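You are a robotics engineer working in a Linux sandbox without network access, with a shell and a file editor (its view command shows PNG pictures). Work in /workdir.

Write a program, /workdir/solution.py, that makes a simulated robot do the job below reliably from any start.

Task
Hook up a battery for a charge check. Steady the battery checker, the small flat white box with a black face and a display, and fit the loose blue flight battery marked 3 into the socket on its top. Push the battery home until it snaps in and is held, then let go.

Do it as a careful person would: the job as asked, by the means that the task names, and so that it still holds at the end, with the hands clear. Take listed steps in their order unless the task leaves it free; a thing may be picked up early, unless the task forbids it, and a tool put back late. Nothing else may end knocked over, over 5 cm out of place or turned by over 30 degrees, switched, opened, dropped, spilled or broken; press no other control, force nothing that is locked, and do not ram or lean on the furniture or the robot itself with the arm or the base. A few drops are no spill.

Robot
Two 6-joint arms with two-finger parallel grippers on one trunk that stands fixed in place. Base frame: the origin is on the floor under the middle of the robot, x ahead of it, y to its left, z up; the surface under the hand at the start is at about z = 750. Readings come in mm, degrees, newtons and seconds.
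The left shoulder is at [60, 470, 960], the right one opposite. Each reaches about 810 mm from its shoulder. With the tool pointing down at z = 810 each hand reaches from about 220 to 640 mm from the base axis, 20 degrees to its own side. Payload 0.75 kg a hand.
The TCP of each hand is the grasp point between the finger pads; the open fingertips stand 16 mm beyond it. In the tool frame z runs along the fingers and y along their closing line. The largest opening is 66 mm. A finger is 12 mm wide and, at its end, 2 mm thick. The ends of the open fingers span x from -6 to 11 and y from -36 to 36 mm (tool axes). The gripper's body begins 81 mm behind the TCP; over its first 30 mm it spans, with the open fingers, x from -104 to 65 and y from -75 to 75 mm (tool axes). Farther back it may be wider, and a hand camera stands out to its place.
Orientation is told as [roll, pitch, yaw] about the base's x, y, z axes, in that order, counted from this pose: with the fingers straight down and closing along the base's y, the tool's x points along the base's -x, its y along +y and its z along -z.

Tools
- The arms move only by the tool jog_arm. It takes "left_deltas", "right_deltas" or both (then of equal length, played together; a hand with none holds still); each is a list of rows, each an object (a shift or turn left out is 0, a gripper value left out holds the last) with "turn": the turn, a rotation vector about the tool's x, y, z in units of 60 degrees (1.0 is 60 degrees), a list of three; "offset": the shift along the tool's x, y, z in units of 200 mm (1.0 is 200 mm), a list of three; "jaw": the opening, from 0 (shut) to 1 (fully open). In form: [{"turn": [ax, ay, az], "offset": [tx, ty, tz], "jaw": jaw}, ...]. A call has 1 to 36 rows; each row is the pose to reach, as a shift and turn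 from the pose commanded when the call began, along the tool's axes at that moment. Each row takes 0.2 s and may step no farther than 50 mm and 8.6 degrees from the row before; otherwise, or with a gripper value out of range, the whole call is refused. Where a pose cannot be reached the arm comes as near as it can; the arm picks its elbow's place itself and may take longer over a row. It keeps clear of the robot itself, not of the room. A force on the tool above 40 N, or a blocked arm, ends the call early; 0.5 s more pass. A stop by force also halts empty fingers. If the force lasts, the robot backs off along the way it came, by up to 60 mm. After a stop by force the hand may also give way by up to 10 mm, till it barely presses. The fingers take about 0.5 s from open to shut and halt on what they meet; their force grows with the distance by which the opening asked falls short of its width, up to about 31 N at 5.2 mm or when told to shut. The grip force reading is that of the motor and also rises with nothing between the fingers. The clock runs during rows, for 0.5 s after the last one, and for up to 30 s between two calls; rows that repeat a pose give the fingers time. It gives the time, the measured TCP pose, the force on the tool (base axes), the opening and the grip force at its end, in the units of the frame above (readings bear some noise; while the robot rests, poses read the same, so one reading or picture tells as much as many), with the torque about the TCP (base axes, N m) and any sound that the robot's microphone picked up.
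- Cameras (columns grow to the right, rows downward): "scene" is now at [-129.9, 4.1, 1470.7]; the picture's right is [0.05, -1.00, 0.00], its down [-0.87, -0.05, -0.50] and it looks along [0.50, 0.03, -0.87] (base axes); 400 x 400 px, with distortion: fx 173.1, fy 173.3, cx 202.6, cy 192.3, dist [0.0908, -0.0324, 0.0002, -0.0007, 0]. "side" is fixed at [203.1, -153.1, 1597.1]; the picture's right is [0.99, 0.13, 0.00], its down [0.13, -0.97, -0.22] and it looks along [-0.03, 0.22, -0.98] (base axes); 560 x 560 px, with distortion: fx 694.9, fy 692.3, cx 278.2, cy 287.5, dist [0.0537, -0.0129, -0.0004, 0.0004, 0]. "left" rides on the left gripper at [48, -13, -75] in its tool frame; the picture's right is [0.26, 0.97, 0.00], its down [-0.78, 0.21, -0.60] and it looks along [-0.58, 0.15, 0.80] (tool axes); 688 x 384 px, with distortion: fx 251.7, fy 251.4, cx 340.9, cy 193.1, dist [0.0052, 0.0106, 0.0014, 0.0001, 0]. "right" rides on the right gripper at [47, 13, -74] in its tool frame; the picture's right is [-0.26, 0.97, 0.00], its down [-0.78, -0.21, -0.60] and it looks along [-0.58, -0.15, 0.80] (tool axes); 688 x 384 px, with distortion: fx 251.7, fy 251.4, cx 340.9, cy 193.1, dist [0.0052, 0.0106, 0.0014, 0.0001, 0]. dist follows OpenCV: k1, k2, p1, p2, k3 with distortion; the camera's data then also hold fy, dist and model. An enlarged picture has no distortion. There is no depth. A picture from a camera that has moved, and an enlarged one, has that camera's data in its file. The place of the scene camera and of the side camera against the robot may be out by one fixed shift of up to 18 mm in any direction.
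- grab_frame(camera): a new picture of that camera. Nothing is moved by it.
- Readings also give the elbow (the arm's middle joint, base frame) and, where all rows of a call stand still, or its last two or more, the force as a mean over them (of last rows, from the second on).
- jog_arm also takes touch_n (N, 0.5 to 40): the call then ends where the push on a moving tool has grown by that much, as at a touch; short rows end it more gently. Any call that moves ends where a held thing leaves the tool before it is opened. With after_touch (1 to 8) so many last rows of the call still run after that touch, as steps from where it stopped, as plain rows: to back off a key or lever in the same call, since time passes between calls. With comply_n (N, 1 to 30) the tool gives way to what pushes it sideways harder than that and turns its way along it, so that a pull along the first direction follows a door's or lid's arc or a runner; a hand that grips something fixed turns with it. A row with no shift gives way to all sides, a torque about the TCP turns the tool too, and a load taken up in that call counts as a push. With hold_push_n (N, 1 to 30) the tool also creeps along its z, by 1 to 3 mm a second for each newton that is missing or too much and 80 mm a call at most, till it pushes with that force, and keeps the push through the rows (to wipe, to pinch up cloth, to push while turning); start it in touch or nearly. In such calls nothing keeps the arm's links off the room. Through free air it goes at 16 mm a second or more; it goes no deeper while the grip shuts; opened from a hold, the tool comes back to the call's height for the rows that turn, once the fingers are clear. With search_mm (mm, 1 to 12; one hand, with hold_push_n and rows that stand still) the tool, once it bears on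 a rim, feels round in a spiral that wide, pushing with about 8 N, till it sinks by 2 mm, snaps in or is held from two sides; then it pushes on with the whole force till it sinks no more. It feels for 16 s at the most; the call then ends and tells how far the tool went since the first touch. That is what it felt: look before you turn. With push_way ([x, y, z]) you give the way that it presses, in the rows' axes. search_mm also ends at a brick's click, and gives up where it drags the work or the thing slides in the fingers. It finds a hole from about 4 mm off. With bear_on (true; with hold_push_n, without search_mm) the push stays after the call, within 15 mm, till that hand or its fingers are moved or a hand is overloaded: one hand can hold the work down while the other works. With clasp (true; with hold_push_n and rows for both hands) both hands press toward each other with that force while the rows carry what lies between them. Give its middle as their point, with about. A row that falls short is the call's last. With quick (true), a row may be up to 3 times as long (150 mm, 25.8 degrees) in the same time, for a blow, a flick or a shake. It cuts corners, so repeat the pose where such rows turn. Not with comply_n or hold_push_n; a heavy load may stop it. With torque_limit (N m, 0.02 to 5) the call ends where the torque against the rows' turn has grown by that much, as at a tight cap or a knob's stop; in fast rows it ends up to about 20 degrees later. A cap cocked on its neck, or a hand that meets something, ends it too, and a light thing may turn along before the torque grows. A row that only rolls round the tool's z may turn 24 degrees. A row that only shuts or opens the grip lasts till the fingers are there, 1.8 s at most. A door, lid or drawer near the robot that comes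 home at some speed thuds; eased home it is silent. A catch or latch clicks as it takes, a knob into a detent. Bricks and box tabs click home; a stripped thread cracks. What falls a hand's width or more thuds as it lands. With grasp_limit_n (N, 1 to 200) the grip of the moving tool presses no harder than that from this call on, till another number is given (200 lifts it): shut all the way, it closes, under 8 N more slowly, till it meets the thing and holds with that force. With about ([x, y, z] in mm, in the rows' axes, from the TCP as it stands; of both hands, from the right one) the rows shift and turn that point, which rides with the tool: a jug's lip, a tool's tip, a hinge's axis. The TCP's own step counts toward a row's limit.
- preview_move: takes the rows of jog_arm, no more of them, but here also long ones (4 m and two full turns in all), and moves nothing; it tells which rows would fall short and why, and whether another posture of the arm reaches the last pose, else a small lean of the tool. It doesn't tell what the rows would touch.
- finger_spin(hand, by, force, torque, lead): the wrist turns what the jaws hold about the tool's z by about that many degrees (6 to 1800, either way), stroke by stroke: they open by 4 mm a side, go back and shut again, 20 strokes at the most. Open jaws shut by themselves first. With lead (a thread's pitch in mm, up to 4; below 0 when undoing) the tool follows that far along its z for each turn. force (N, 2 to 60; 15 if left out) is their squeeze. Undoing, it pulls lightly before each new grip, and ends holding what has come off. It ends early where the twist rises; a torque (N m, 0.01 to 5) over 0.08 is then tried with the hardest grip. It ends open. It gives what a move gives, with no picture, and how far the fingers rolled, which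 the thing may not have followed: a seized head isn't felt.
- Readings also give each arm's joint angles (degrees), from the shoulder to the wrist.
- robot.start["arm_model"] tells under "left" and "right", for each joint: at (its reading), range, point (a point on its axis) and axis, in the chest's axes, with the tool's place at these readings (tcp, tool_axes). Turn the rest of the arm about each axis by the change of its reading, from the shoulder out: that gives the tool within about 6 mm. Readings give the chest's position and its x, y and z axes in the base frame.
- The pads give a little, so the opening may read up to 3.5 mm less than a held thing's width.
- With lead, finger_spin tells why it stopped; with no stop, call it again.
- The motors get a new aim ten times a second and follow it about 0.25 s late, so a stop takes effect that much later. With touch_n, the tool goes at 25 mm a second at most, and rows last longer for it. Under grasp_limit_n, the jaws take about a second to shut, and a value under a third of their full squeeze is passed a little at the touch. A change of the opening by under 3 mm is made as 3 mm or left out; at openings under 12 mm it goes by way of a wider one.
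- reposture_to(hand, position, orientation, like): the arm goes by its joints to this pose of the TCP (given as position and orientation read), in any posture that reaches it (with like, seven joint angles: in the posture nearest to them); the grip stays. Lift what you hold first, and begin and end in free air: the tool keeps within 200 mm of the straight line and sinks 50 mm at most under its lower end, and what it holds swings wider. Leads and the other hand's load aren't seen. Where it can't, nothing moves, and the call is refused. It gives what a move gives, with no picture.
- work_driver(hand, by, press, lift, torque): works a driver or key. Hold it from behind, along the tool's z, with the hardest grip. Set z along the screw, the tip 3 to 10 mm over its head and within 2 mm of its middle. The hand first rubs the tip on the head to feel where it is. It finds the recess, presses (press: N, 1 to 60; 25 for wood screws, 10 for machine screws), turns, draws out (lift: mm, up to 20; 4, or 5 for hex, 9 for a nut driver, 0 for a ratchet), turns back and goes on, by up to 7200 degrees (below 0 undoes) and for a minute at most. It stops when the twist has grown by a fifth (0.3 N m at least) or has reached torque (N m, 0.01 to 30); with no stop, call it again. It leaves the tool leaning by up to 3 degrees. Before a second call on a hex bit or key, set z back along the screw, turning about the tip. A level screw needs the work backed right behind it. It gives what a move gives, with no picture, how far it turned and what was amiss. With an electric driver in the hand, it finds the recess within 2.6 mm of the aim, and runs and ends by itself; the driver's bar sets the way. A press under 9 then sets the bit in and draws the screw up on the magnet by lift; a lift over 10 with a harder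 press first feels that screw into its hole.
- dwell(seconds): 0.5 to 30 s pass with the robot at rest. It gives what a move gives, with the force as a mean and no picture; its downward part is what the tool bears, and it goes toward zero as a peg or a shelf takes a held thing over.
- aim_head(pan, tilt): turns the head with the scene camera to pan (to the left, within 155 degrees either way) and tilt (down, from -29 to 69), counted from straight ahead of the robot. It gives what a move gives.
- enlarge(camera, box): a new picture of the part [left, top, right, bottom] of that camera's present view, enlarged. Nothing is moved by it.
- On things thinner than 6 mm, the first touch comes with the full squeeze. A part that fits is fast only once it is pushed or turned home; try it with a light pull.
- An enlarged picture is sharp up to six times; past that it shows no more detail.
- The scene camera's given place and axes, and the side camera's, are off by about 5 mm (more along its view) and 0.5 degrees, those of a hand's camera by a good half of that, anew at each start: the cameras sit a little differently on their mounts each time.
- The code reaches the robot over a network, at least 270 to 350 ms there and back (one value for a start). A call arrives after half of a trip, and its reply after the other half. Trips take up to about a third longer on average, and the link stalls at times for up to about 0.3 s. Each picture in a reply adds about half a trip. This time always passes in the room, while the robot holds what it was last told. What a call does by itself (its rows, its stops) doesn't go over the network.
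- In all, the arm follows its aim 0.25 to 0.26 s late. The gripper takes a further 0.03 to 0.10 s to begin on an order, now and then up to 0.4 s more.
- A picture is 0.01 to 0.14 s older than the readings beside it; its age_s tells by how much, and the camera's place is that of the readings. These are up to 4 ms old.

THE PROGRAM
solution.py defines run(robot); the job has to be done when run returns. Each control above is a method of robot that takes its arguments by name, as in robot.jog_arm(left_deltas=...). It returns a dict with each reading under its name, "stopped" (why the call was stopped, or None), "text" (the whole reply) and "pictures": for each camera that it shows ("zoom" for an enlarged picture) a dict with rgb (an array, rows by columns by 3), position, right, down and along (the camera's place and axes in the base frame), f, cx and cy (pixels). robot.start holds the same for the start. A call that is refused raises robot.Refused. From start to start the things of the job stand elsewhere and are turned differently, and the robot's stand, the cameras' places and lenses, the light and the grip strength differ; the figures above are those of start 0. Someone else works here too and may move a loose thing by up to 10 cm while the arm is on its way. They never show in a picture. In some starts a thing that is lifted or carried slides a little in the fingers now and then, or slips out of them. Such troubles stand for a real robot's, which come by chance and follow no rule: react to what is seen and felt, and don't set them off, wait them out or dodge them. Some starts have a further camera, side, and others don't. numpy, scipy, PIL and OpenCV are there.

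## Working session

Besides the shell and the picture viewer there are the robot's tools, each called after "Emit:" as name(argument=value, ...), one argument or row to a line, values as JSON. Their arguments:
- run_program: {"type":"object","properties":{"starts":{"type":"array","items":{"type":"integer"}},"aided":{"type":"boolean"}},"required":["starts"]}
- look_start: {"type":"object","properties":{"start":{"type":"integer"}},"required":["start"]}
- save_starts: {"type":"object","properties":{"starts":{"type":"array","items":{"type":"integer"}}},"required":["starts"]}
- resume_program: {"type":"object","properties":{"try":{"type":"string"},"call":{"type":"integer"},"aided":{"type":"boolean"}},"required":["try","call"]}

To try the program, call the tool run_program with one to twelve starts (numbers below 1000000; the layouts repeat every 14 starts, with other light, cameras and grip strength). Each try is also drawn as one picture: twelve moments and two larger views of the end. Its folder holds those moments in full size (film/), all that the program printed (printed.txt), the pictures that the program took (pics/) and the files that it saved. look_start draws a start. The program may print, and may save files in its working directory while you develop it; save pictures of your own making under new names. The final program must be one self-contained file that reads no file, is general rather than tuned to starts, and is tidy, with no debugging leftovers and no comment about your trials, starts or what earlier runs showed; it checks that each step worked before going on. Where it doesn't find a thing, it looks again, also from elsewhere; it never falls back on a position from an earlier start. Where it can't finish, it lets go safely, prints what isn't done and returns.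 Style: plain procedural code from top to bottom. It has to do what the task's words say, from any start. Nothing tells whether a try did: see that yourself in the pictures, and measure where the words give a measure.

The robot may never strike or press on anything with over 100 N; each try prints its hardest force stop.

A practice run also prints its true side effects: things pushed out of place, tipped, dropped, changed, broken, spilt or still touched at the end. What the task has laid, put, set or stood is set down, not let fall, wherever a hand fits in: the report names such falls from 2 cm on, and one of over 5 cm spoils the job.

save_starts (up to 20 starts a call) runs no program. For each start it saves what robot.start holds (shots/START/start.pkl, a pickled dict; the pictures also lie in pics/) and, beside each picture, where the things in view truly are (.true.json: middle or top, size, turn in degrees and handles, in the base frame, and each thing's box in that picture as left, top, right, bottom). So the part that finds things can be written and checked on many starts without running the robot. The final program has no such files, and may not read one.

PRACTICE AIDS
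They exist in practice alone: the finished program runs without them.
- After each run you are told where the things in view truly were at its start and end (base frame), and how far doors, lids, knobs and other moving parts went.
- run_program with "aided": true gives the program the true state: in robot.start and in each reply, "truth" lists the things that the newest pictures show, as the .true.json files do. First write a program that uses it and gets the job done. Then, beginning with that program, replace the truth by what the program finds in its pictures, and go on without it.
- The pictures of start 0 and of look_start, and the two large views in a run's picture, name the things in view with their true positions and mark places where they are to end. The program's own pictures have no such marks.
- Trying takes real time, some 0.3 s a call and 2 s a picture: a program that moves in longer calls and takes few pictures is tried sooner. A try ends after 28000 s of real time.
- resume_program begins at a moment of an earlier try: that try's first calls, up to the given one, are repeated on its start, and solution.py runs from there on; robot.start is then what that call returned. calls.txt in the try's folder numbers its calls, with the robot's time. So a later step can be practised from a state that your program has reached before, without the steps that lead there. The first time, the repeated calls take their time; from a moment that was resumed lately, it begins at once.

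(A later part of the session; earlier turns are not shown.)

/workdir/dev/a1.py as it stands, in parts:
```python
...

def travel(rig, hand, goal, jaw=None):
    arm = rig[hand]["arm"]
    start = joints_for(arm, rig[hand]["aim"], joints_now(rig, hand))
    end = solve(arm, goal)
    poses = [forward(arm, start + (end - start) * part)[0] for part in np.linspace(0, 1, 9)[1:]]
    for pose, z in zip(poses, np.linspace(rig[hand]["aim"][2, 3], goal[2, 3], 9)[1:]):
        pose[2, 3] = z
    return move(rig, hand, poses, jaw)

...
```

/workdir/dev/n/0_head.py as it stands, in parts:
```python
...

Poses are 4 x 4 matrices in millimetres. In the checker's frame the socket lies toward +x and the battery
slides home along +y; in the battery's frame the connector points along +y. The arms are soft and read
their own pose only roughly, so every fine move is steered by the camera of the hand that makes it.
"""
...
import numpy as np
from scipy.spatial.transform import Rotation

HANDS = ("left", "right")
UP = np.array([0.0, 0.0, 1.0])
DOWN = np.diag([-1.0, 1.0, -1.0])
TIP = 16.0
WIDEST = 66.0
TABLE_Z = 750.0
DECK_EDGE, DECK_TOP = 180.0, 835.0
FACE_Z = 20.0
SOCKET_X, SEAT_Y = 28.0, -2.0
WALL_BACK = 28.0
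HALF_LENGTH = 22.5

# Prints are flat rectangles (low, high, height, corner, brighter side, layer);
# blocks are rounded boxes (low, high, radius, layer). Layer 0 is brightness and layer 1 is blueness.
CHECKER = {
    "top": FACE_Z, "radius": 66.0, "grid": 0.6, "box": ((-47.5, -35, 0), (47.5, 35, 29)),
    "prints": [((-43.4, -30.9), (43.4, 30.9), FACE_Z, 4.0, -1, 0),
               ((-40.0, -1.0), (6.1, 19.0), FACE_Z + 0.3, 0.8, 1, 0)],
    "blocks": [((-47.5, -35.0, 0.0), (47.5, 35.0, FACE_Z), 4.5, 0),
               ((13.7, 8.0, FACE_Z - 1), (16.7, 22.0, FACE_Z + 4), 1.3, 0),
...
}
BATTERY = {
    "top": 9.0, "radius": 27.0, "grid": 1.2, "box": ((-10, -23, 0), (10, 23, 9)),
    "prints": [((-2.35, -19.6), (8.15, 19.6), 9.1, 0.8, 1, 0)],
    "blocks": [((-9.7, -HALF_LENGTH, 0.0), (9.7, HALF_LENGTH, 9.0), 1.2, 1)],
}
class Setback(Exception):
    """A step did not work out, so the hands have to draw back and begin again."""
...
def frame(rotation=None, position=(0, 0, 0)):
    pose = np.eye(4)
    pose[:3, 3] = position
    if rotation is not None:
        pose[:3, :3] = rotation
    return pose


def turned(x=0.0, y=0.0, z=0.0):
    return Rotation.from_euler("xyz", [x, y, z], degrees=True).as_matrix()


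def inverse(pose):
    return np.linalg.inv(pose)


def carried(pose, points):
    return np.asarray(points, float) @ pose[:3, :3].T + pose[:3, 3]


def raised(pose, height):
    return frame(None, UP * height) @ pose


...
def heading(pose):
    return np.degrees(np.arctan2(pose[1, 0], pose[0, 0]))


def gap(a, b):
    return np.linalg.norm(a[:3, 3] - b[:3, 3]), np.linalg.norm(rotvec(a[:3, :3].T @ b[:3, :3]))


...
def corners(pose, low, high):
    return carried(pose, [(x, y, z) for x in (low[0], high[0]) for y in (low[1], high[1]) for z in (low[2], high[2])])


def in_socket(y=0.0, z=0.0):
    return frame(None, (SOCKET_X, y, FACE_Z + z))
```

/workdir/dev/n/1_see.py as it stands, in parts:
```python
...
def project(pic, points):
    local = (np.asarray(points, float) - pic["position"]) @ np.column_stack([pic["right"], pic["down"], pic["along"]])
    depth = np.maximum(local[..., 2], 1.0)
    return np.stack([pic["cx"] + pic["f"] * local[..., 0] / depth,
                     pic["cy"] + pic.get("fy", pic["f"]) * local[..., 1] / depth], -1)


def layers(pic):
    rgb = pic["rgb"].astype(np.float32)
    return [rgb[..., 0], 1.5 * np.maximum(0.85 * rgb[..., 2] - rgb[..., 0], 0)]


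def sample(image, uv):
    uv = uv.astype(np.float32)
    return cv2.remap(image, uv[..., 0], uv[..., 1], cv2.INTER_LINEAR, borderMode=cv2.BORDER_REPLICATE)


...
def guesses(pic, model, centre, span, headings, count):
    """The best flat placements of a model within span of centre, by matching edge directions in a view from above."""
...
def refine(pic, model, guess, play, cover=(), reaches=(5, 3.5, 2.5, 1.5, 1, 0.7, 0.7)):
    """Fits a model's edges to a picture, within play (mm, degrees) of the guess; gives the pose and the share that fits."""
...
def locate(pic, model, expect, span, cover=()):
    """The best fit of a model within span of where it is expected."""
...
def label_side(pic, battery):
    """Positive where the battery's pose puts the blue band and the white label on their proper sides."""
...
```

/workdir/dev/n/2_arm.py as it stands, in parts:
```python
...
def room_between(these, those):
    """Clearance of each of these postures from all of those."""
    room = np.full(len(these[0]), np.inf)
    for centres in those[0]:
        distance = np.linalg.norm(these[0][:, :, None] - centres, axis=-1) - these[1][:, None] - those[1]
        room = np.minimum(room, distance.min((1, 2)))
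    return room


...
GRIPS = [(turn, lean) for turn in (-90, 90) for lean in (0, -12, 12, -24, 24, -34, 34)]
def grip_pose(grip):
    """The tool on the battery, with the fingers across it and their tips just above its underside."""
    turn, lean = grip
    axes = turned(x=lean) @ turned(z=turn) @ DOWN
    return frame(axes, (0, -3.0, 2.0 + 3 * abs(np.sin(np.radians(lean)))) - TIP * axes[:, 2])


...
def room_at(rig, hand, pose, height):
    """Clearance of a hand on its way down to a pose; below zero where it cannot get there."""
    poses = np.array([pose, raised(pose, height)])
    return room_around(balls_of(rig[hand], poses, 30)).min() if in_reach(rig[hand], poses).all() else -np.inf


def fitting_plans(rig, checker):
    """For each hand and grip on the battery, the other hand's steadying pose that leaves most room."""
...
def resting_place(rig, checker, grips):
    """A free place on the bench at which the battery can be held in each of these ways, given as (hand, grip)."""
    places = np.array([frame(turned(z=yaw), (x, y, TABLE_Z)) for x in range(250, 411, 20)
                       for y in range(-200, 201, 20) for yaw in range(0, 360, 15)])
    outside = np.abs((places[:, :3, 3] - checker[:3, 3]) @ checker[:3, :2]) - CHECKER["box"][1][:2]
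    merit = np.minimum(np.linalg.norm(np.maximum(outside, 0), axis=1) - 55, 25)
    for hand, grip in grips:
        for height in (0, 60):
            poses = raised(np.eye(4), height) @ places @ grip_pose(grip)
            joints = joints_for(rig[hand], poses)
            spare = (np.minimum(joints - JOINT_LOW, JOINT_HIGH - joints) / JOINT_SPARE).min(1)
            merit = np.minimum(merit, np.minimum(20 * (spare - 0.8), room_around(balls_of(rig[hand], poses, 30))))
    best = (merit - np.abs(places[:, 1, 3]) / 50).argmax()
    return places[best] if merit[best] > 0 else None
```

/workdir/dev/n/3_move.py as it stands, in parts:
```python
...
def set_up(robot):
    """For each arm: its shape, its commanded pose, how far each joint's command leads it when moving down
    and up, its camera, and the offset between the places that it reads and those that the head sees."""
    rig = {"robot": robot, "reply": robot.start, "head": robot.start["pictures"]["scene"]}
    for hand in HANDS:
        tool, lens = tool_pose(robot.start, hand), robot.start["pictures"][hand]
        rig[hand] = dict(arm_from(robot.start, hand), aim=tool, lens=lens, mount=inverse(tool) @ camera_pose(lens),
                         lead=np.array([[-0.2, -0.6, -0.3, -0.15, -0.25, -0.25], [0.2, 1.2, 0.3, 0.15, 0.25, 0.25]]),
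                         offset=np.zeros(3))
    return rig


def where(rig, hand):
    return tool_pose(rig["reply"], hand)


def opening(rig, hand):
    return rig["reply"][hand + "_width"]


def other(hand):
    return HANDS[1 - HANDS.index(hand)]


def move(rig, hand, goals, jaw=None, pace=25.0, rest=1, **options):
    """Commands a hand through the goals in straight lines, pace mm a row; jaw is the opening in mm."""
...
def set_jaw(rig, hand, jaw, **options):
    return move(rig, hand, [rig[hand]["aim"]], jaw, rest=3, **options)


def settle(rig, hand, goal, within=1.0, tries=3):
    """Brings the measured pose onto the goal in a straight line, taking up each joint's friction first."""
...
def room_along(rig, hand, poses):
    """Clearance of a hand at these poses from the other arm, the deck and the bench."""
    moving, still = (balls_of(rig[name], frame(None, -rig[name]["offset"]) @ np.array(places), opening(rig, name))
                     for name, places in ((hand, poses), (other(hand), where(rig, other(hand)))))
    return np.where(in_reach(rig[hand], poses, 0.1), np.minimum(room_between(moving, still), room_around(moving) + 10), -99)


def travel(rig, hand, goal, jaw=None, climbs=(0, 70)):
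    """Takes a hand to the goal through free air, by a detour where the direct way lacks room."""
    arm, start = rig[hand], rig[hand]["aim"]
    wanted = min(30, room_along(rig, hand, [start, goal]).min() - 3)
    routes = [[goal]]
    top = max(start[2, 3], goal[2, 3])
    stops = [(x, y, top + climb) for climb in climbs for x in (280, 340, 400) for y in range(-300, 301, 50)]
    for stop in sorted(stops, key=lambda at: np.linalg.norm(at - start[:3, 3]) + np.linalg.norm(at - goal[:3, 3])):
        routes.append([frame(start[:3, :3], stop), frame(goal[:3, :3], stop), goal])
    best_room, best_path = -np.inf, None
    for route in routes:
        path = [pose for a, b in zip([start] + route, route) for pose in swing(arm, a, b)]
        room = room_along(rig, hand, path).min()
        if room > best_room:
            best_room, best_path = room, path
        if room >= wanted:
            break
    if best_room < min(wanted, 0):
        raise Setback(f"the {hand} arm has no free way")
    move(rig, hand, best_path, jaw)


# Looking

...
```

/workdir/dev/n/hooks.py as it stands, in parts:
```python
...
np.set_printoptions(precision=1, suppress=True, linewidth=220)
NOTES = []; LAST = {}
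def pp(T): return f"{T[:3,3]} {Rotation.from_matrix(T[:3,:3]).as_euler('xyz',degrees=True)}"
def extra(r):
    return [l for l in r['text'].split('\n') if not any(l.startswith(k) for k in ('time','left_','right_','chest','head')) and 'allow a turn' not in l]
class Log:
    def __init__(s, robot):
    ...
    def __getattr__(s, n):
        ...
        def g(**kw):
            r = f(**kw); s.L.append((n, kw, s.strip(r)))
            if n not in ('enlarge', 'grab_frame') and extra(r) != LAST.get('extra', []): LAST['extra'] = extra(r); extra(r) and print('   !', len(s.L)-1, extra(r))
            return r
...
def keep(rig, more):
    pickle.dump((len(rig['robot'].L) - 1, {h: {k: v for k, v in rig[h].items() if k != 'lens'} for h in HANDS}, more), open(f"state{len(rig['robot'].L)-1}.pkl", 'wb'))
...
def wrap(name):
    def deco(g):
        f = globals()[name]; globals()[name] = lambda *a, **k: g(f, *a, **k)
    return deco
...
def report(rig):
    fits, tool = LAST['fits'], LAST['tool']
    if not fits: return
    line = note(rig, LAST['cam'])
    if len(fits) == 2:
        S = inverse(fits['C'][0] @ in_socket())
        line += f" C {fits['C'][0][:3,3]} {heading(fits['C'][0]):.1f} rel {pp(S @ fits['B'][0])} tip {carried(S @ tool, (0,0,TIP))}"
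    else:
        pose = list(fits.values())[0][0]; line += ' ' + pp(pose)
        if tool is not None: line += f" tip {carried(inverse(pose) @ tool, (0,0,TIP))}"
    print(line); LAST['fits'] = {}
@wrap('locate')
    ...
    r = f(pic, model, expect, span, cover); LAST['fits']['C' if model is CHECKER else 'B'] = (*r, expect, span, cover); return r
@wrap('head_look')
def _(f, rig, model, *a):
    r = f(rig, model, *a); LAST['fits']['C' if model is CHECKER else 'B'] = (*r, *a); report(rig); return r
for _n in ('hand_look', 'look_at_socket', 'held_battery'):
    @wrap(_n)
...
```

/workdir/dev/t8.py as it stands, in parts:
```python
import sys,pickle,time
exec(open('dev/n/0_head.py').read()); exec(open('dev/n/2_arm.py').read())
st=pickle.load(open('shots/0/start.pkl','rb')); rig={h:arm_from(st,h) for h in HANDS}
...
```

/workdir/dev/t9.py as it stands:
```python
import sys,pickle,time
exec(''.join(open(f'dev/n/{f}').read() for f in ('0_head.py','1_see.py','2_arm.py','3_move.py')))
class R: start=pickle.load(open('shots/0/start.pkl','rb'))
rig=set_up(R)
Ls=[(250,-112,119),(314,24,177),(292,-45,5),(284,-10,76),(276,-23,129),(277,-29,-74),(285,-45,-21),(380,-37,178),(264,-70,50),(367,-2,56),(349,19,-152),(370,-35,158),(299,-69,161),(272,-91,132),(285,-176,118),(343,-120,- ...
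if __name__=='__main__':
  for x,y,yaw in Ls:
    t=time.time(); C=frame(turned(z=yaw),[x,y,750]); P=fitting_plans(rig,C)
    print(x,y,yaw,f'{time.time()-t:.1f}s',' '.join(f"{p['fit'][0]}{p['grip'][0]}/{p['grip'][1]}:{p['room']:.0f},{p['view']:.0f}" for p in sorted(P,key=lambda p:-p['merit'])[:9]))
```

View /workdir/dev/a.png

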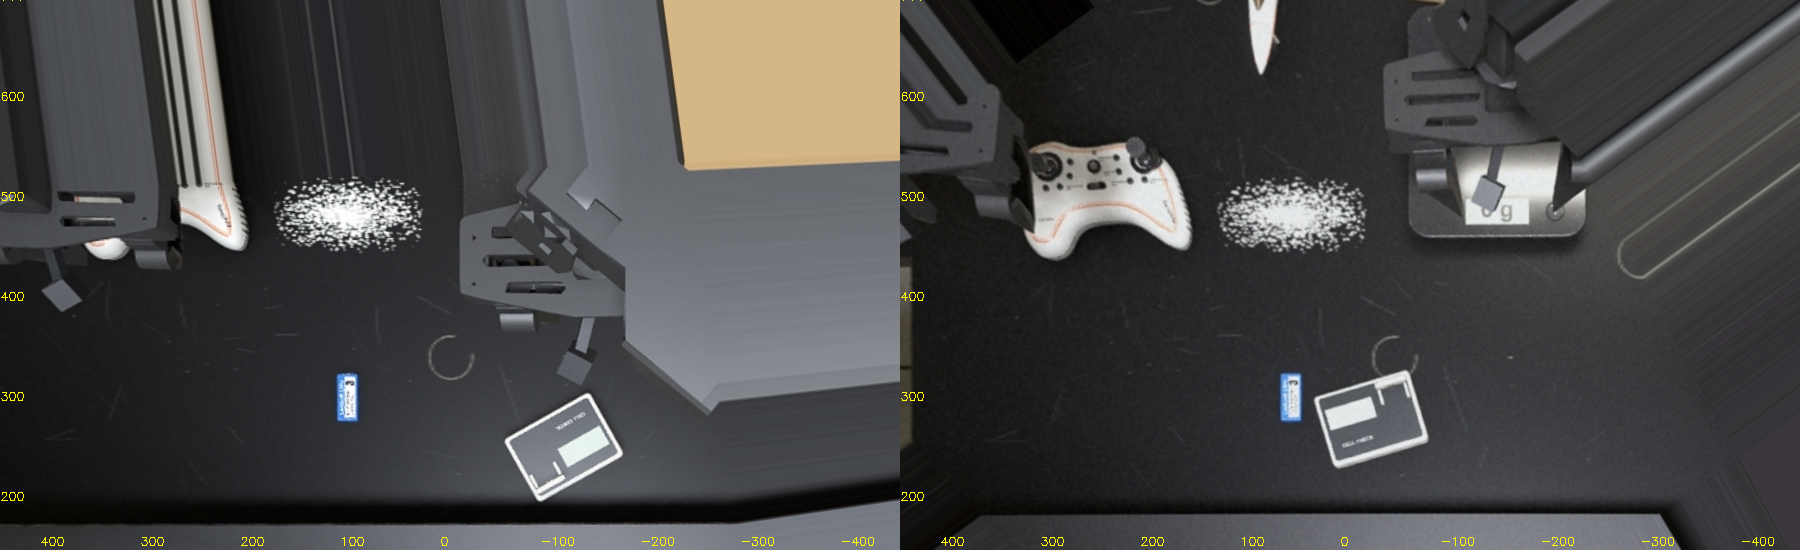

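```bash
cd /workdir; python3 - <<'EOF'
s=open('dev/n/0_head.py').read()
s=s.replace("from scipy.spatial.transform import Rotation\n","from scipy.spatial.distance import cdist\nfrom scipy.spatial.transform import Rotation\n")
s=s.replace("WALL_BACK = 28.0\nHALF_LENGTH = 22.5\n","CARRY_HEIGHT = 45.0\n")
s=s.replace("WALL_BACK","28.0").replace("HALF_LENGTH","22.5")
s=s.replace('''CHECKER = {
    "top"''','''CHECKER = {
    "name": "checker", "top"''').replace('''BATTERY = {
    "top"''','''BATTERY = {
    "name": "battery", "top"''')
s=s.replace('''In the checker's frame the socket lies toward +x and the battery
slides home along +y; in the battery's frame the connector points along +y. The arms are soft and read
their own pose only roughly, so every fine move is steered by the camera of the hand that makes it.''','''In the checker's frame the socket lies toward +x and its end wall
toward +y; in the battery's frame the connector points along +y. The arms are soft and read their own
pose only roughly, so every fine move is steered by the camera of the hand that makes it.''')
open('dev/n/0_head.py','w').write(s)

s=open('dev/n/1_see.py').read()
s=s.rstrip('\n')+'''


def display_lit(pic, checker):
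    """Whether dark figures stand on the checker's pale display, as they do while a battery is connected."""
    ys, xs = np.mgrid[0:18:0.25, -39:5:0.25]
    patch = sample(layers(pic)[0], project(pic, carried(checker, np.stack([xs, ys, np.full_like(xs, FACE_Z)], -1))))
    ground = cv2.morphologyEx(patch, cv2.MORPH_CLOSE, np.ones((21, 21)))
    return np.mean(ground - patch > 0.25 * ground + 12) > 0.07


'''
open('dev/n/1_see.py','w').write(s)

s=open('dev/n/2_arm.py').read()
s=s.replace('''    room = np.full(len(these[0]), np.inf)
    for centres in those[0]:
        distance = np.linalg.norm(these[0][:, :, None] - centres, axis=-1) - these[1][:, None] - those[1]
        room = np.minimum(room, distance.min((1, 2)))
    return room
''','''    centres, radii = those[0].reshape(-1, 3), np.tile(those[1], len(those[0]))
    return np.min([(cdist(these[0][:, k], centres) - radii).min(1) - radius for k, radius in enumerate(these[1])], 0)
''')
open('dev/n/2_arm.py','w').write(s)

s=open('dev/n/3_move.py').read()
s=s.replace('''"head": robot.start["pictures"]["scene"]}''','''"head": robot.start["pictures"]["scene"], "grasp": None}''')
s=s[:s.index('# Looking')]+'''def lift(rig, hand, height):
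    """Draws a hand straight up, and then makes its command agree with where it has got to."""
    move(rig, hand, [raised(rig[hand]["aim"], height)], pace=10.0)
    reply = rig["reply"]
    rig[hand]["aim"] = where(rig, hand)
    rig["reply"] = rig["robot"].reposture_to(hand=hand, position=reply[hand + "_position"],
                                             orientation=reply[hand + "_orientation"], like=reply[hand + "_joint angles"])


def bear_down(rig, hand, force, **options):
    aim = rig[hand]["aim"]
    move(rig, hand, [aim], rest=12, hold_push_n=force, push_way=(-UP @ aim[:3, :3]).tolist(), **options)


def holds(rig, hand):
    return rig["grasp"] is not None and rig["grasp"][0] == hand


def park(rig, hand):
    """Takes a hand out to its own side; one that holds the battery stays low and keeps its wrist as it is."""
    arm, y = rig[hand], 300 if hand == "left" else -300
    goal = frame(DOWN, (330, y, 930))
    if holds(rig, hand):
        goals = []
        for x in (330, 355, 380):
            (x0, y0), (x1, y1) = np.array([arm["aim"][:2, 3], (x, y)]) - arm["shoulder"][:2]
            turn = turned(z=np.degrees(np.arctan2(y1, x1) - np.arctan2(y0, x0)))
            goals.append(frame(turn @ arm["aim"][:3, :3], (x, y, arm["aim"][2, 3])))
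        goal = goals[np.minimum(room_along(rig, hand, goals), 35).argmax()]
    if gap(where(rig, hand), goal)[0] > 30:
        travel(rig, hand, goal)


# Looking

def close_up(rig, camera, points, margin):
    """An enlarged picture that frames these points."""
    lens = rig["head"]
    if camera in HANDS:
        pose = where(rig, camera) @ rig[camera]["mount"]
        lens = dict(rig[camera]["lens"], position=pose[:3, 3], right=pose[:3, 0], down=pose[:3, 1], along=pose[:3, 2])
    size = np.array(lens["rgb"].shape[1::-1])
    uv = project(lens, points).clip(0, size)
    low, high = uv.min(0) - margin, uv.max(0) + margin
    extent = size * np.clip(((high - low) / size).max(), 1 / 6, 1)
    corner = ((low + high - extent) / 2).clip(0, size - extent)
    box = np.round(np.r_[corner, corner + extent]).astype(int).tolist()
    return rig["robot"].enlarge(camera=camera, box=box)["pictures"]["zoom"]


def around(model, pose, span):
    return corners(pose, *(np.array(model["box"]) + np.outer([-1, 1], [span, span, 0])))


def fingers(tool, width):
    """Boxes that stand for the fingers where they hide things from a camera."""
    return [(tool, (-wide, y, near), (wide, y + thick, far))
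            for wide, thick, near, far in ((8, 6, 4, 17), (14, 14, -15, 4), (22, 26, -45, -15))
            for y in (width / 2, -width / 2 - thick)]


def hand_look(rig, hand, model, expect, span):
    """Where a hand's camera sees the thing, in that hand's own reckoning."""
    cover = fingers(where(rig, hand), opening(rig, hand))
    for reach in (span, span + 25):
        pic = close_up(rig, hand, around(model, expect, reach), 12)
        pose, score = locate(pic, model, expect, reach + 5, cover)
        if score > 0.55:
            return pose
    raise Setback(f"the {hand} camera does not find the {model['name']} where it was")


def socket_look(rig, hand, checker, battery, steadying, span=3):
    """The checker and the battery as the fitting hand sees them, and whether the display is lit."""
    cover = fingers(where(rig, hand), opening(rig, hand))
    for reach in (span, span + 25):
        pic = close_up(rig, hand, np.r_[around(CHECKER, checker, reach), around(BATTERY, battery, 3)], 12)
        seen, checker_score = locate(pic, CHECKER, checker, reach + 10,
                                     cover + fingers(checker @ steadying, 0) + [(battery, *BATTERY["box"])])
        expect = battery if holds(rig, hand) else seen @ inverse(checker) @ battery
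        socket = [(seen, np.subtract(low, 0.5), np.add(high, 0.5)) for low, high, _, _ in CHECKER["blocks"][1:]]
        pose, battery_score = locate(pic, BATTERY, expect, 10, cover + socket)
        if min(checker_score, battery_score) > 0.5:
            return seen, pose, display_lit(pic, seen)
    raise Setback(f"the {hand} camera has lost sight of the socket or the battery")


def far_look(rig, camera, model, centre, span):
    """The best fit of a model that lies flat within span of centre, turned any way."""
    reach = span + model["radius"]
    area = corners(frame(None, centre), (-reach, -reach, 0), (reach, reach, 0))
    area[:, 0] = area[:, 0].clip(DECK_EDGE, None)
    pic = close_up(rig, camera, area, 3)
    deck = [(np.eye(4), (-400, -700, 0), (DECK_EDGE, 700, DECK_TOP))]
    play = (8, 8, 8, 3, 3, 8) if camera in HANDS else (8, 8, 2, 0.5, 0.5, 8)
    fits = [refine(pic, model, guess, play, deck, (5, 3, 2, 1.5))
            for guess in guesses(pic, model, np.array(centre, float), span, range(0, 360, 6), 8)]
    if model is BATTERY:
        fits = [(pose, score * (label_side(pic, pose) > 0)) for pose, score in fits]
    return max(fits, key=lambda fit: fit[1])


def survey(rig, camera, model, patches):
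    """Searches these patches of the bench and checks each find in a closer picture."""
    for y in patches:
        pose, score = far_look(rig, camera, model, (335, y, TABLE_Z), 140)
        if score > 0.25:
            pose, score = far_look(rig, camera, model, (*pose[:2, 3], TABLE_Z), 15)
        if score > 0.55:
            return frame(turned(z=heading(pose)), (*pose[:2, 3], TABLE_Z))
    return None


def find(rig, model):
    """Where a thing lies: seen from the head, else with the arms out of the way, else from a free hand."""
    pose = survey(rig, "scene", model, (0, 250, -250))
    if pose is None:
        for hand in HANDS:
            park(rig, hand)
        pose = survey(rig, "scene", model, (0, 125, -125, 250, -250))
    for hand, side in zip(HANDS, (1, -1)):
        if pose is None and not holds(rig, hand):
            for turn, y in ((side * 140, side * 80), (0, side * 40)):
                travel(rig, hand, frame(turned(z=turn) @ DOWN, (330, y, 920)), jaw=WIDEST)
                pose = survey(rig, hand, model, (y,))
                if pose is not None:
                    pose[:2, 3] -= rig[hand]["offset"][:2]
                    break
            park(rig, hand)
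    if pose is None:
        raise Setback(f"the {model['name']} is not to be seen")
    return pose


'''
s=s.replace("def travel(rig, hand, goal, jaw=None, climbs=(0, 70)):","def travel(rig, hand, goal, jaw=None):")
s=s.replace("    stops = [(x, y, top + climb) for climb in climbs for x","    climbs = (0,) if holds(rig, hand) else (0, 70)\n    stops = [(x, y, top + climb) for climb in climbs for x")
open('dev/n/3_move.py','w').write(s)
EOF
cat > dev/n/4_steps.py <<'EOF'
# The steps of the job

def shifted(rig, hand, pose):
    """A pose that the head has seen, in a hand's own reckoning."""
    return frame(None, rig[hand]["offset"]) @ pose


def off_seat(checker, battery):
    return gap(checker @ in_socket(SEAT_Y), battery)


def find_battery(rig, checker):
    """Where the battery lies, on the bench or on the checker's face."""
    battery = find(rig, BATTERY)
    sight = rig["head"]["position"] - battery[:3, 3]
    on_face = frame(None, sight * FACE_Z / sight[2]) @ battery
    return on_face if np.all(np.abs((inverse(checker) @ on_face)[:2, 3]) < CHECKER["box"][1][:2]) else battery


def grasp(rig, hand, grip, battery):
    """Comes down over the battery and shuts the fingers on it."""
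    seen = shifted(rig, hand, battery)
    travel(rig, hand, raised(seen @ grip_pose(grip), 60), jaw=30)
    seen = hand_look(rig, hand, BATTERY, seen, 30)
    if gap(seen, shifted(rig, hand, battery))[0] > 50:
        raise Setback("the battery has been moved")
    for height in (24, 12, 0):
        for _ in range(3):
            settle(rig, hand, raised(seen @ grip_pose(grip), height))
            seen = hand_look(rig, hand, BATTERY, seen, 5)
            miss = (inverse(seen) @ where(rig, hand) - grip_pose(grip))[:3, 3] - height * UP
            if np.all(np.abs(miss) < np.array([2.0, 3.0, 1.5]) + height / 8):
                break
        else:
            raise Setback("the fingers do not get down beside the battery")
    rig[hand]["offset"] = seen[:3, 3] - battery[:3, 3]
    rig["grasp"], rig["held"] = (hand, grip), inverse(where(rig, hand)) @ seen
    set_jaw(rig, hand, 0)
    if not 14 < opening(rig, hand) < 23:
        raise Setback("the fingers have not shut on the battery")


def battery_in_hand(rig):
    hand = rig["grasp"][0]
    return where(rig, hand) @ rig["held"]


def raise_to_carry(rig):
    """Lifts the battery to carrying height and sees how it sits in the fingers."""
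    hand = rig["grasp"][0]
    height = battery_in_hand(rig)[2, 3] - rig[hand]["offset"][2] - TABLE_Z
    settle(rig, hand, raised(where(rig, hand), CARRY_HEIGHT - height), 3, 2)
    seen = hand_look(rig, hand, BATTERY, battery_in_hand(rig), 8)
    rig["held"] = inverse(where(rig, hand)) @ seen


def let_go(rig):
    hand = rig["grasp"][0]
    rig["grasp"] = None
    set_jaw(rig, hand, 30)
    lift(rig, hand, 45)


def set_down(rig, place):
    hand = rig["grasp"][0]
    goal = shifted(rig, hand, place) @ inverse(rig["held"])
    travel(rig, hand, raised(goal, CARRY_HEIGHT))
    settle(rig, hand, raised(goal, 10), 2, 2)
    bear_down(rig, hand, 3)
    let_go(rig)
    park(rig, hand)


def steady(rig, hand, checker, pose):
    """Presses a hand's shut fingertips on the checker's face and leaves them there; gives their pose on it."""
    seen = shifted(rig, hand, checker)
    travel(rig, hand, raised(seen @ pose, 55), jaw=0)
    seen = hand_look(rig, hand, CHECKER, seen, 30)
    if gap(seen, shifted(rig, hand, checker))[0] > 45:
        raise Setback("the checker has been moved")
    for height in (22, 4):
        settle(rig, hand, raised(seen @ pose, height), 1.5, 2)
        seen = hand_look(rig, hand, CHECKER, seen, 5)
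    rig[hand]["offset"] = seen[:3, 3] - checker[:3, 3]
    bear_down(rig, hand, 8, bear_on=True)
    steadying = inverse(hand_look(rig, hand, CHECKER, seen, 5)) @ where(rig, hand)
    x, y, z = carried(steadying, (0, 0, TIP))
    if not (-46 < x < 12 and abs(y) < 34 and abs(z - FACE_Z) < 7):
        raise Setback("the fingertips have missed the checker's face")
    return steadying


def bring_over(rig, checker, steadying):
    """Carries the battery near the socket from the side away from the other hand; gives the checker as seen there."""
    hand = rig["grasp"][0]
    seen = shifted(rig, hand, checker)
    over = seen @ in_socket(-10, CARRY_HEIGHT - FACE_Z) @ inverse(rig["held"])
    goals = [frame(None, turned(z=way) @ (30, 0, 0)) @ over for way in range(0, 360, 30)] + [over]
    travel(rig, hand, goals[room_along(rig, hand, goals).argmax()])
    seen, battery, _ = socket_look(rig, hand, seen, battery_in_hand(rig), steadying, 25)
    rig["held"] = inverse(where(rig, hand)) @ battery
    rig[hand]["offset"] = seen[:3, 3] - checker[:3, 3]
    return seen


def lay(rig, checker, steadying, stages):
    """Steers the battery through stages (y, z, slack) down between the socket's rails, its connector at the end wall."""
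    hand = rig["grasp"][0]
    for y, z, slack in stages:
        for _ in range(4):
            settle(rig, hand, checker @ in_socket(y, z) @ inverse(rig["held"]), 0.6, 2)
            checker, battery, lit = socket_look(rig, hand, checker, battery_in_hand(rig), steadying)
            rig["held"] = inverse(where(rig, hand)) @ battery
            miss = inverse(checker @ in_socket(y, z)) @ battery
            if lit:
                return checker
            if np.hypot(*miss[:2, 3]) < slack and miss[2, 3] < 4 and gap(miss, np.eye(4))[1] < 3:
                break
        else:
            raise Setback("the battery does not line up with the socket")
    return checker


def push_home(rig, checker, steadying):
    """Presses the battery down, a little harder each time, until it snaps in; then lets go and sees that it is held."""
    hand = rig["grasp"][0]
    checker, battery, lit = socket_look(rig, hand, checker, battery_in_hand(rig), steadying)
    for _ in range(8):
        if lit or off_seat(checker, battery)[0] > 7 or rig["reply"][hand + "_force"][2] > 24:
            break
        reply = move(rig, hand, [raised(rig[hand]["aim"], -4)], pace=2.0)
        checker, battery, lit = socket_look(rig, hand, checker, battery_in_hand(rig), steadying)
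        lit = lit or reply.get("heard") == "snap"
    let_go(rig)
    checker, battery, lit = socket_look(rig, hand, checker, battery, steadying, 8)
    if not lit or off_seat(checker, battery)[0] > 3:
        raise Setback("the battery has not snapped in")


def draw_back(rig):
    """Takes the hands off the work, the one with the battery first, and out to their sides."""
    if rig["grasp"] and opening(rig, rig["grasp"][0]) < 12:
        rig["grasp"] = None
    for hand in sorted(HANDS, key=lambda name: opening(rig, name) < 12):
        height = where(rig, hand)[2, 3] - rig[hand]["offset"][2] - TABLE_Z - TIP
        lift(rig, hand, max((CARRY_HEIGHT if holds(rig, hand) else 85) - height, 0))
        if holds(rig, hand):
            raise_to_carry(rig)
        park(rig, hand)


def carry_on(rig):
    """Takes the job on from its present state; true once the battery is home."""
    checker = find(rig, CHECKER)
    plans = fitting_plans(rig, checker)
    if not plans:
        raise Setback("the hands cannot both work at the checker")
    battery = None if rig["grasp"] else find_battery(rig, checker)
    grasps = [rig["grasp"]] if rig["grasp"] else [
        (hand, grip) for grip in GRIPS for hand in HANDS if room_at(rig, hand, battery @ grip_pose(grip), 60) > 0]
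    if not grasps:
        raise Setback("the battery is out of reach")
    plan = max(plans, key=lambda plan: plan["merit"] + 15 * ((plan["fit"], plan["grip"]) in grasps))
    fit, grip = plan["fit"], plan["grip"]
    print("plan", fit, grip, round(plan["room"]), round(plan["view"]), (fit, grip) in grasps, pp(plan["steady"]))

    if (fit, grip) not in grasps:
        if rig["grasp"]:
            set_down(rig, resting_place(rig, checker, [rig["grasp"], (fit, grip)]))
        else:
            park(rig, other(grasps[0][0]))
            grasp(rig, *grasps[0], battery)
            raise_to_carry(rig)
            park(rig, grasps[0][0])
        return False

    lies_in_socket = battery is not None and off_seat(checker, battery)[0] < 5 and off_seat(checker, battery)[1] < 15
    if battery is not None and not lies_in_socket:
        park(rig, other(fit))
        grasp(rig, fit, grip, battery)
        raise_to_carry(rig)
    park(rig, fit)
    steadying = steady(rig, other(fit), checker, plan["steady"])
    stages = [(-6, 15, 3.0), (-4.5, 7, 1.5), (SEAT_Y - 0.5, 5.5, 1.0), (SEAT_Y - 0.3, 2, 1.3)]
    if lies_in_socket:
        grasp(rig, fit, grip, battery)
        seen, stages = shifted(rig, fit, checker), stages[-1:]
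    else:
        seen = bring_over(rig, checker, steadying)
    push_home(rig, lay(rig, seen, steadying, stages), steadying)
    return True


def run(robot):
    rig = set_up(robot)
    done, trouble = False, None
    for _ in range(12):
        try:
            if trouble:
                draw_back(rig)
            trouble = None
            done = carry_on(rig)
        except (Setback, robot.Refused) as setback:
            trouble = str(setback)
            print("Setback:", trouble)
        if done:
            break
    try:
        draw_back(rig)
        if rig["grasp"]:
            set_down(rig, resting_place(rig, find(rig, CHECKER), [rig["grasp"]]))
    except (Setback, robot.Refused) as setback:
        print("The hands could not be drawn clear:", setback)
    print("The battery is home and held; the display is lit." if done else f"Not done: the battery is not fitted ({trouble}).")
EOF
python3 - <<'EOF'
s=open('/workdir/dev/n/2_arm.py').read()
s=s.replace('''    return places[best] if merit[best] > 0 else None
''','''    if merit[best] < 0:
        raise Setback("there is no place on the bench at which to pass the battery on")
    return places[best]
''')
open('/workdir/dev/n/2_arm.py','w').write(s)
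s=open('/workdir/dev/n/hooks.py').read()
s=s.replace("@wrap('head_look')\ndef _(f, rig, model, *a):\n    r = f(rig, model, *a);","@wrap('far_look')\ndef _(f, rig, camera, model, *a):\n    r = f(rig, camera, model, *a);")
s=s.replace("for _n in ('hand_look', 'look_at_socket', 'held_battery'):","""@wrap('display_lit')
def _(f, pic, checker):
    LAST['lit'] = f(pic, checker); return LAST['lit']
for _n in ('grasp', 'raise_to_carry', 'set_down', 'steady', 'bring_over', 'lay', 'push_home', 'draw_back', 'carry_on'):
    def _g(f, rig, *a, _n=_n, **k):
        say(f'-- {_n} c{len(rig["robot"].L)-1}', *[x for x in a if isinstance(x, (str, tuple))])
        keep(rig, dict(args=a, grasp=rig['grasp'], held=rig.get('held')))
        return f(rig, *a, **k)
    wrap(_n)(_g)
for _n in ('hand_look', 'socket_look'):""")
s=s.replace("""    print(line); LAST['fits'] = {}""","""    if len(fits) == 2: line += f" F {np.array(rig['reply'][LAST['cam'] + '_force']) @ fits['C'][0][:3,:3]}" + ' LIT' * bool(LAST.pop('lit', 0))
    say(line); LAST['fits'] = {}""")
s=s.replace("extra(r) and print('   !'","extra(r) and say('   !'")
s=s.replace("NOTES = []; LAST = {}\n","""NOTES = []; LAST = {}
TRACE = open('trace.txt', 'w'); _print = print
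def say(*a): _print(*a, file=TRACE, flush=True)
def print(*a): say(*a); a[0] == 'plan' or _print(*[str(x)[:110] for x in a])
""")
open('/workdir/dev/n/hooks.py','w').write(s)
EOF
cat > dev/b.sh <<'EOF'
#!/bin/bash
cd /workdir; cat dev/n/[0-4]*.py dev/n/hooks.py > solution.py; python3 -m pyflakes solution.py 2>/dev/null | head; python3 -c "import ast;ast.parse(open('solution.py').read())"
EOF
chmod +x dev/b.sh; dev/b.sh; cat > dev/t11.py <<'EOF'
__name__='x'
exec(open('dev/t9.py').read())
for x,y,yaw in Ls:
    t=time.time(); C=frame(turned(z=yaw),[x,y,750]); P=fitting_plans(rig,C); t1=time.time()
    out=[]
    for bx,by in ((300,50),(350,150)):
        B=frame(turned(z=-90),(bx,by,750))
        grasps=[(hand, grip) for grip in GRIPS for hand in HANDS if room_at(rig, hand, B @ grip_pose(grip), 60) > 0]
        p=max(P, key=lambda plan: plan["merit"] + 15 * ((plan["fit"], plan["grip"]) in grasps))
        s=f"{p['fit'][0]}{p['grip']} {p['room']:.0f}"
        if (p['fit'],p['grip']) not in grasps:
            try: R=resting_place(rig,C,[grasps[0],(p['fit'],p['grip'])]); s+=f" relay {R[:2,3]} {heading(R):.0f}"
            except Setback: s+=' NO RELAY'
        out.append(s)
    print(x,y,yaw,f'{t1-t:.1f}s {time.time()-t1:.1f}s',out)
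EOF
python3 dev/t11.py
```

```text
250 -112 119 1.3s 0.0s ['l(90, 34) 40', 'l(90, 34) 40']
314 24 177 1.6s 0.0s ['l(90, 24) 40', 'l(-90, 24) 40']
292 -45 5 1.8s 0.0s ['r(90, 34) 39', 'l(-90, -34) 33']
284 -10 76 2.0s 0.0s ['l(90, -12) 32', 'l(90, -12) 32']
276 -23 129 1.5s 0.0s ['l(90, 24) 40', 'l(-90, 24) 40']
277 -29 -74 1.5s 0.2s ['r(-90, 12) 34', 'r(-90, 12) 34 relay [390.  20.] -75']
285 -45 -21 1.1s 0.0s ['r(90, 12) 29', 'l(-90, -24) 13']
380 -37 178 1.2s 0.0s ['l(90, 24) 40', 'l(-90, 24) 39']
264 -70 50 1.5s 0.0s ['l(-90, -12) 30', 'l(-90, -12) 30']
367 -2 56 0.7s 0.0s ['l(-90, -24) 38', 'l(-90, -24) 38']
349 19 -152 1.2s 0.0s ['l(90, 24) 37', 'l(90, 24) 37']
370 -35 158 1.0s 0.0s ['l(90, 24) 40', 'l(-90, 24) 40']
299 -69 161 1.3s 0.0s ['l(-90, 12) 40', 'l(-90, 12) 40']
272 -91 132 1.6s 0.0s ['l(90, 24) 40', 'l(-90, 24) 40']
285 -176 118 0.3s 0.4s ['r(-90, -12) 9 relay [270.   0.] -120', 'r(-90, -12) 9 relay [270.   0.] -120']
343 -120 -23 0.6s 0.2s ['r(90, 24) 40', 'r(-90, 24) 40 relay [270.   0.] 45']
248 -69 77 1.5s 0.0s ['l(90, -12) 32', 'l(90, -12) 32']
269 -95 -73 0.8s 0.2s ['r(-90, 12) 34', 'r(-90, 12) 34 relay [370.   0.] -105']
419 37 53 0.3s 0.0s ['l(90, -24) 39', 'l(90, -24) 39']
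```

Emit:
run_program(
  starts=[1,0],
)

```text
start 1: the program ran to its end; ended at 158 s after 88 calls; force stops 0; side effects: none; picture: runs/016_start1/film.png
truly, at the start (base frame, mm): battery checker middle [314.0, 24.0, 764.0], turned 177.0 degrees; white remote elevator stick middle [465.0, 280.0, 803.0], turned to 0.0 degrees (shut 0.0, open 22.0); white remote left steering trim button middle [445.0, 293.0, 786.0], slid to -0.0 (shut 0.0, open 1.0); white remote right steering trim button middle [446.0, 279.0, 786.0], slid to -0.0 (shut 0.0, open 1.0); white remote nose-up trim button middle [453.0, 303.0, 786.0], slid to -0.0 (shut 0.0, open 1.0); white remote flight mode switch middle [440.0, 325.0, 787.0], slid to 4.0 (shut 0.0, open 8.0); white remote throttle stick middle [452.0, 369.0, 802.0], turned to -0.0 degrees (shut 0.0, open 32.0); white remote aileron gimbal middle [465.0, 280.0, 786.0], turned to 0.0 degrees (shut -22.0, open 22.0); white remote nose-down trim button middle [466.0, 306.0, 786.0], slid to -0.0 (shut 0.0, open 1.0); white remote power button middle [458.0, 326.0, 786.0], slid to -0.0 (shut 0.0, open 1.0); white remote light button middle [449.0, 349.0, 786.0], slid to -0.0 (shut 0.0, open 1.0); white remote right turning trim button middle [439.0, 358.0, 786.0], slid to -0.0 (shut 0.0, open 1.0); white remote rate button middle [462.0, 348.0, 786.0], slid to -0.0 (shut 0.0, open 1.0); white remote left turning trim button middle [438.0, 371.0, 786.0], slid to -0.0 (shut 0.0, open 1.0); white remote rudder gimbal middle [458.0, 369.0, 786.0], turned to 0.0 degrees (shut -22.0, open 22.0); remote control middle [438.0, 324.0, 768.0], turned -85.0 degrees
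truly, at the end (base frame, mm): battery checker middle [340.0, 83.0, 764.0], turned 180.0 degrees; white remote flight mode switch middle [440.0, 325.0, 787.0], slid to 4.0 (shut 0.0, open 8.0); white remote left steering trim button middle [445.0, 293.0, 786.0], slid to -0.0 (shut 0.0, open 1.0); white remote right steering trim button middle [446.0, 279.0, 786.0], slid to -0.0 (shut 0.0, open 1.0); white remote elevator stick middle [465.0, 280.0, 803.0], turned to 0.0 degrees (shut 0.0, open 22.0); white remote right turning trim button middle [439.0, 358.0, 786.0], slid to -0.0 (shut 0.0, open 1.0); white remote nose-up trim button middle [453.0, 303.0, 786.0], slid to -0.0 (shut 0.0, open 1.0); white remote throttle stick middle [452.0, 369.0, 802.0], turned to -0.0 degrees (shut 0.0, open 32.0); white remote light button middle [449.0, 349.0, 786.0], slid to -0.0 (shut 0.0, open 1.0); white remote left turning trim button middle [438.0, 371.0, 786.0], slid to -0.0 (shut 0.0, open 1.0); white remote power button middle [458.0, 326.0, 786.0], slid to -0.0 (shut 0.0, open 1.0); remote control middle [438.0, 324.0, 768.0], turned -85.0 degrees; white remote nose-down trim button middle [466.0, 306.0, 786.0], slid to -0.0 (shut 0.0, open 1.0); white remote aileron gimbal middle [465.0, 280.0, 786.0], turned to 0.0 degrees (shut -22.0, open 22.0); white remote rate button middle [462.0, 348.0, 786.0], slid to -0.0 (shut 0.0, open 1.0); white remote rudder gimbal middle [458.0, 369.0, 786.0], turned to 0.0 degrees (shut -22.0, open 22.0)
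truly, parts that move: white remote elevator stick turns from 0 (shut) to 22 (open) degrees: 0 at the start, 0 to 0 on the way, 0 at the end; white remote left steering trim button slides from 0 (shut) to 1 (open) mm: -0 at the start, -0 to -0 on the way, -0 at the end; white remote right steering trim button slides from 0 (shut) to 1 (open) mm: -0 at the start, -0 to -0 on the way, -0 at the end; white remote nose-up trim button slides from 0 (shut) to 1 (open) mm: -0 at the start, -0 to -0 on the way, -0 at the end; white remote flight mode switch slides from 0 (shut) to 8 (open) mm: 4 at the start, 4 to 4 on the way, 4 at the end; white remote throttle stick turns from 0 (shut) to 32 (open) degrees: -0 at the start, -0 to -0 on the way, -0 at the end; white remote aileron gimbal turns from -22 (shut) to 22 (open) degrees: 0 at the start, 0 to 0 on the way, 0 at the end; white remote nose-down trim button slides from 0 (shut) to 1 (open) mm: -0 at the start, -0 to -0 on the way, -0 at the end
Setback: the checker has been moved
The battery is home and held; the display is lit.
cpu 16

start 0: the program ran to its end; ended at 488 s after 301 calls; force stops 10, the hardest at 51 N; side effects: none; picture: runs/016_start0/film.png
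truly, at the start (base frame, mm): battery checker middle [250.0, -112.0, 764.0], turned 119.0 degrees; white remote elevator stick middle [515.0, 230.0, 803.0], turned to 0.0 degrees (shut 0.0, open 22.0); white remote right steering trim button middle [496.0, 229.0, 786.0], slid to -0.0 (shut 0.0, open 1.0); white remote left steering trim button middle [495.0, 243.0, 786.0], slid to -0.0 (shut 0.0, open 1.0); white remote flight mode switch middle [490.0, 275.0, 787.0], slid to 4.0 (shut 0.0, open 8.0); white remote nose-up trim button middle [503.0, 253.0, 786.0], slid to -0.0 (shut 0.0, open 1.0); white remote aileron gimbal middle [515.0, 230.0, 786.0], turned to 0.0 degrees (shut -22.0, open 22.0); white remote power button middle [508.0, 276.0, 786.0], slid to -0.0 (shut 0.0, open 1.0); white remote throttle stick middle [502.0, 319.0, 802.0], turned to -0.0 degrees (shut 0.0, open 32.0); number 3 flight battery middle [300.0, 100.0, 754.0], turned -90.0 degrees; remote control middle [488.0, 274.0, 768.0], turned -85.0 degrees; white remote rudder gimbal middle [508.0, 319.0, 786.0], turned to 0.0 degrees (shut -22.0, open 22.0); bench scale tare button middle [474.0, -155.0, 769.0], slid to -0.0 (shut 0.0, open 2.0); bench scale middle [560.0, -100.0, 759.0], turned -90.0 degrees; starboard sport plane propeller middle [717.0, 178.0, 796.0], turned to -0.0 degrees (shut 0.0, open 360.0); balsa sheet middle [540.0, -330.0, 753.0], turned -96.0 degrees
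truly, at the end (base frame, mm): battery checker middle [250.0, -112.0, 764.0], turned 119.0 degrees; white remote throttle stick middle [502.0, 319.0, 802.0], turned to -0.0 degrees (shut 0.0, open 32.0); white remote flight mode switch middle [490.0, 275.0, 787.0], slid to 4.0 (shut 0.0, open 8.0); white remote left steering trim button middle [495.0, 243.0, 786.0], slid to -0.0 (shut 0.0, open 1.0); remote control middle [488.0, 274.0, 768.0], turned -85.0 degrees; white remote rudder gimbal middle [508.0, 319.0, 786.0], turned to 0.0 degrees (shut -22.0, open 22.0); white remote power button middle [508.0, 276.0, 786.0], slid to -0.0 (shut 0.0, open 1.0); white remote right steering trim button middle [496.0, 229.0, 786.0], slid to -0.0 (shut 0.0, open 1.0); white remote elevator stick middle [515.0, 230.0, 803.0], turned to 0.0 degrees (shut 0.0, open 22.0); white remote aileron gimbal middle [515.0, 230.0, 786.0], turned to 0.0 degrees (shut -22.0, open 22.0); number 3 flight battery middle [300.0, 116.0, 754.0], turned -104.0 degrees; bench scale tare button middle [474.0, -155.0, 769.0], slid to -0.0 (shut 0.0, open 2.0); balsa sheet middle [540.0, -330.0, 753.0], turned -96.0 degrees; plywood doubler middle [475.0, -530.0, 751.0], turned -79.0 degrees; bench scale middle [560.0, -100.0, 759.0], turned -90.0 degrees; balsa offcut middle [615.0, -445.0, 753.0], turned -15.0 degrees
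truly, parts that move: white remote elevator stick turns from 0 (shut) to 22 (open) degrees: 0 at the start, 0 to 0 on the way, 0 at the end; white remote right steering trim button slides from 0 (shut) to 1 (open) mm: -0 at the start, -0 to -0 on the way, -0 at the end; white remote left steering trim button slides from 0 (shut) to 1 (open) mm: -0 at the start, -0 to -0 on the way, -0 at the end; white remote flight mode switch slides from 0 (shut) to 8 (open) mm: 4 at the start, 4 to 4 on the way, 4 at the end; white remote nose-up trim button slides from 0 (shut) to 1 (open) mm: -0 at the start, -0 to -0 on the way, -0 at the end; white remote aileron gimbal turns from -22 (shut) to 22 (open) degrees: 0 at the start, 0 to 0 on the way, 0 at the end; white remote power button slides from 0 (shut) to 1 (open) mm: -0 at the start, -0 to -0 on the way, -0 at the end; white remote throttle stick turns from 0 (shut) to 32 (open) degrees: -0 at the start, -0 to -0 on the way, -0 at the end
Setback: the left arm was held up (stopped in row 3 (left hand): the force on the tool passed its limit at 45 N (the re
Setback: the left arm was held up (stopped in row 3 (left hand): the force on the tool passed its limit at 45 N (the re
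Setback: the left arm was held up (stopped in row 3 (left hand): the force on the tool passed its limit at 40 N (the re
Setback: the left arm was held up (stopped in row 3 (left hand): the force on the tool passed its limit at 40 N (the re
Setback: the left arm was held up (out of reach)
Setback: the left arm was held up (stopped in row 3 (left hand): the force on the tool passed its limit at 51 N (the re
Setback: the left arm was held up (stopped in row 3 (left hand): the force on the tool passed its limit at 48 N (the re
Setback: the left arm was held up (stopped in row 3 (left hand): the force on the tool passed its limit at 44 N (the re
Setback: the left arm was held up (stopped in row 3 (left hand): the force on the tool passed its limit at 40 N (the re
Setback: the left arm was held up (out of reach)
Setback: the left arm was held up (stopped in row 3 (left hand): the force on the tool passed its limit at 40 N (the re
Setback: the left arm was held up (stopped in row 3 (left hand): the force on the tool passed its limit at 40 N (the re
Not done: the battery is not fitted (the left arm was held up (stopped in row 3 (left hand): the force on the 
cpu 72
```

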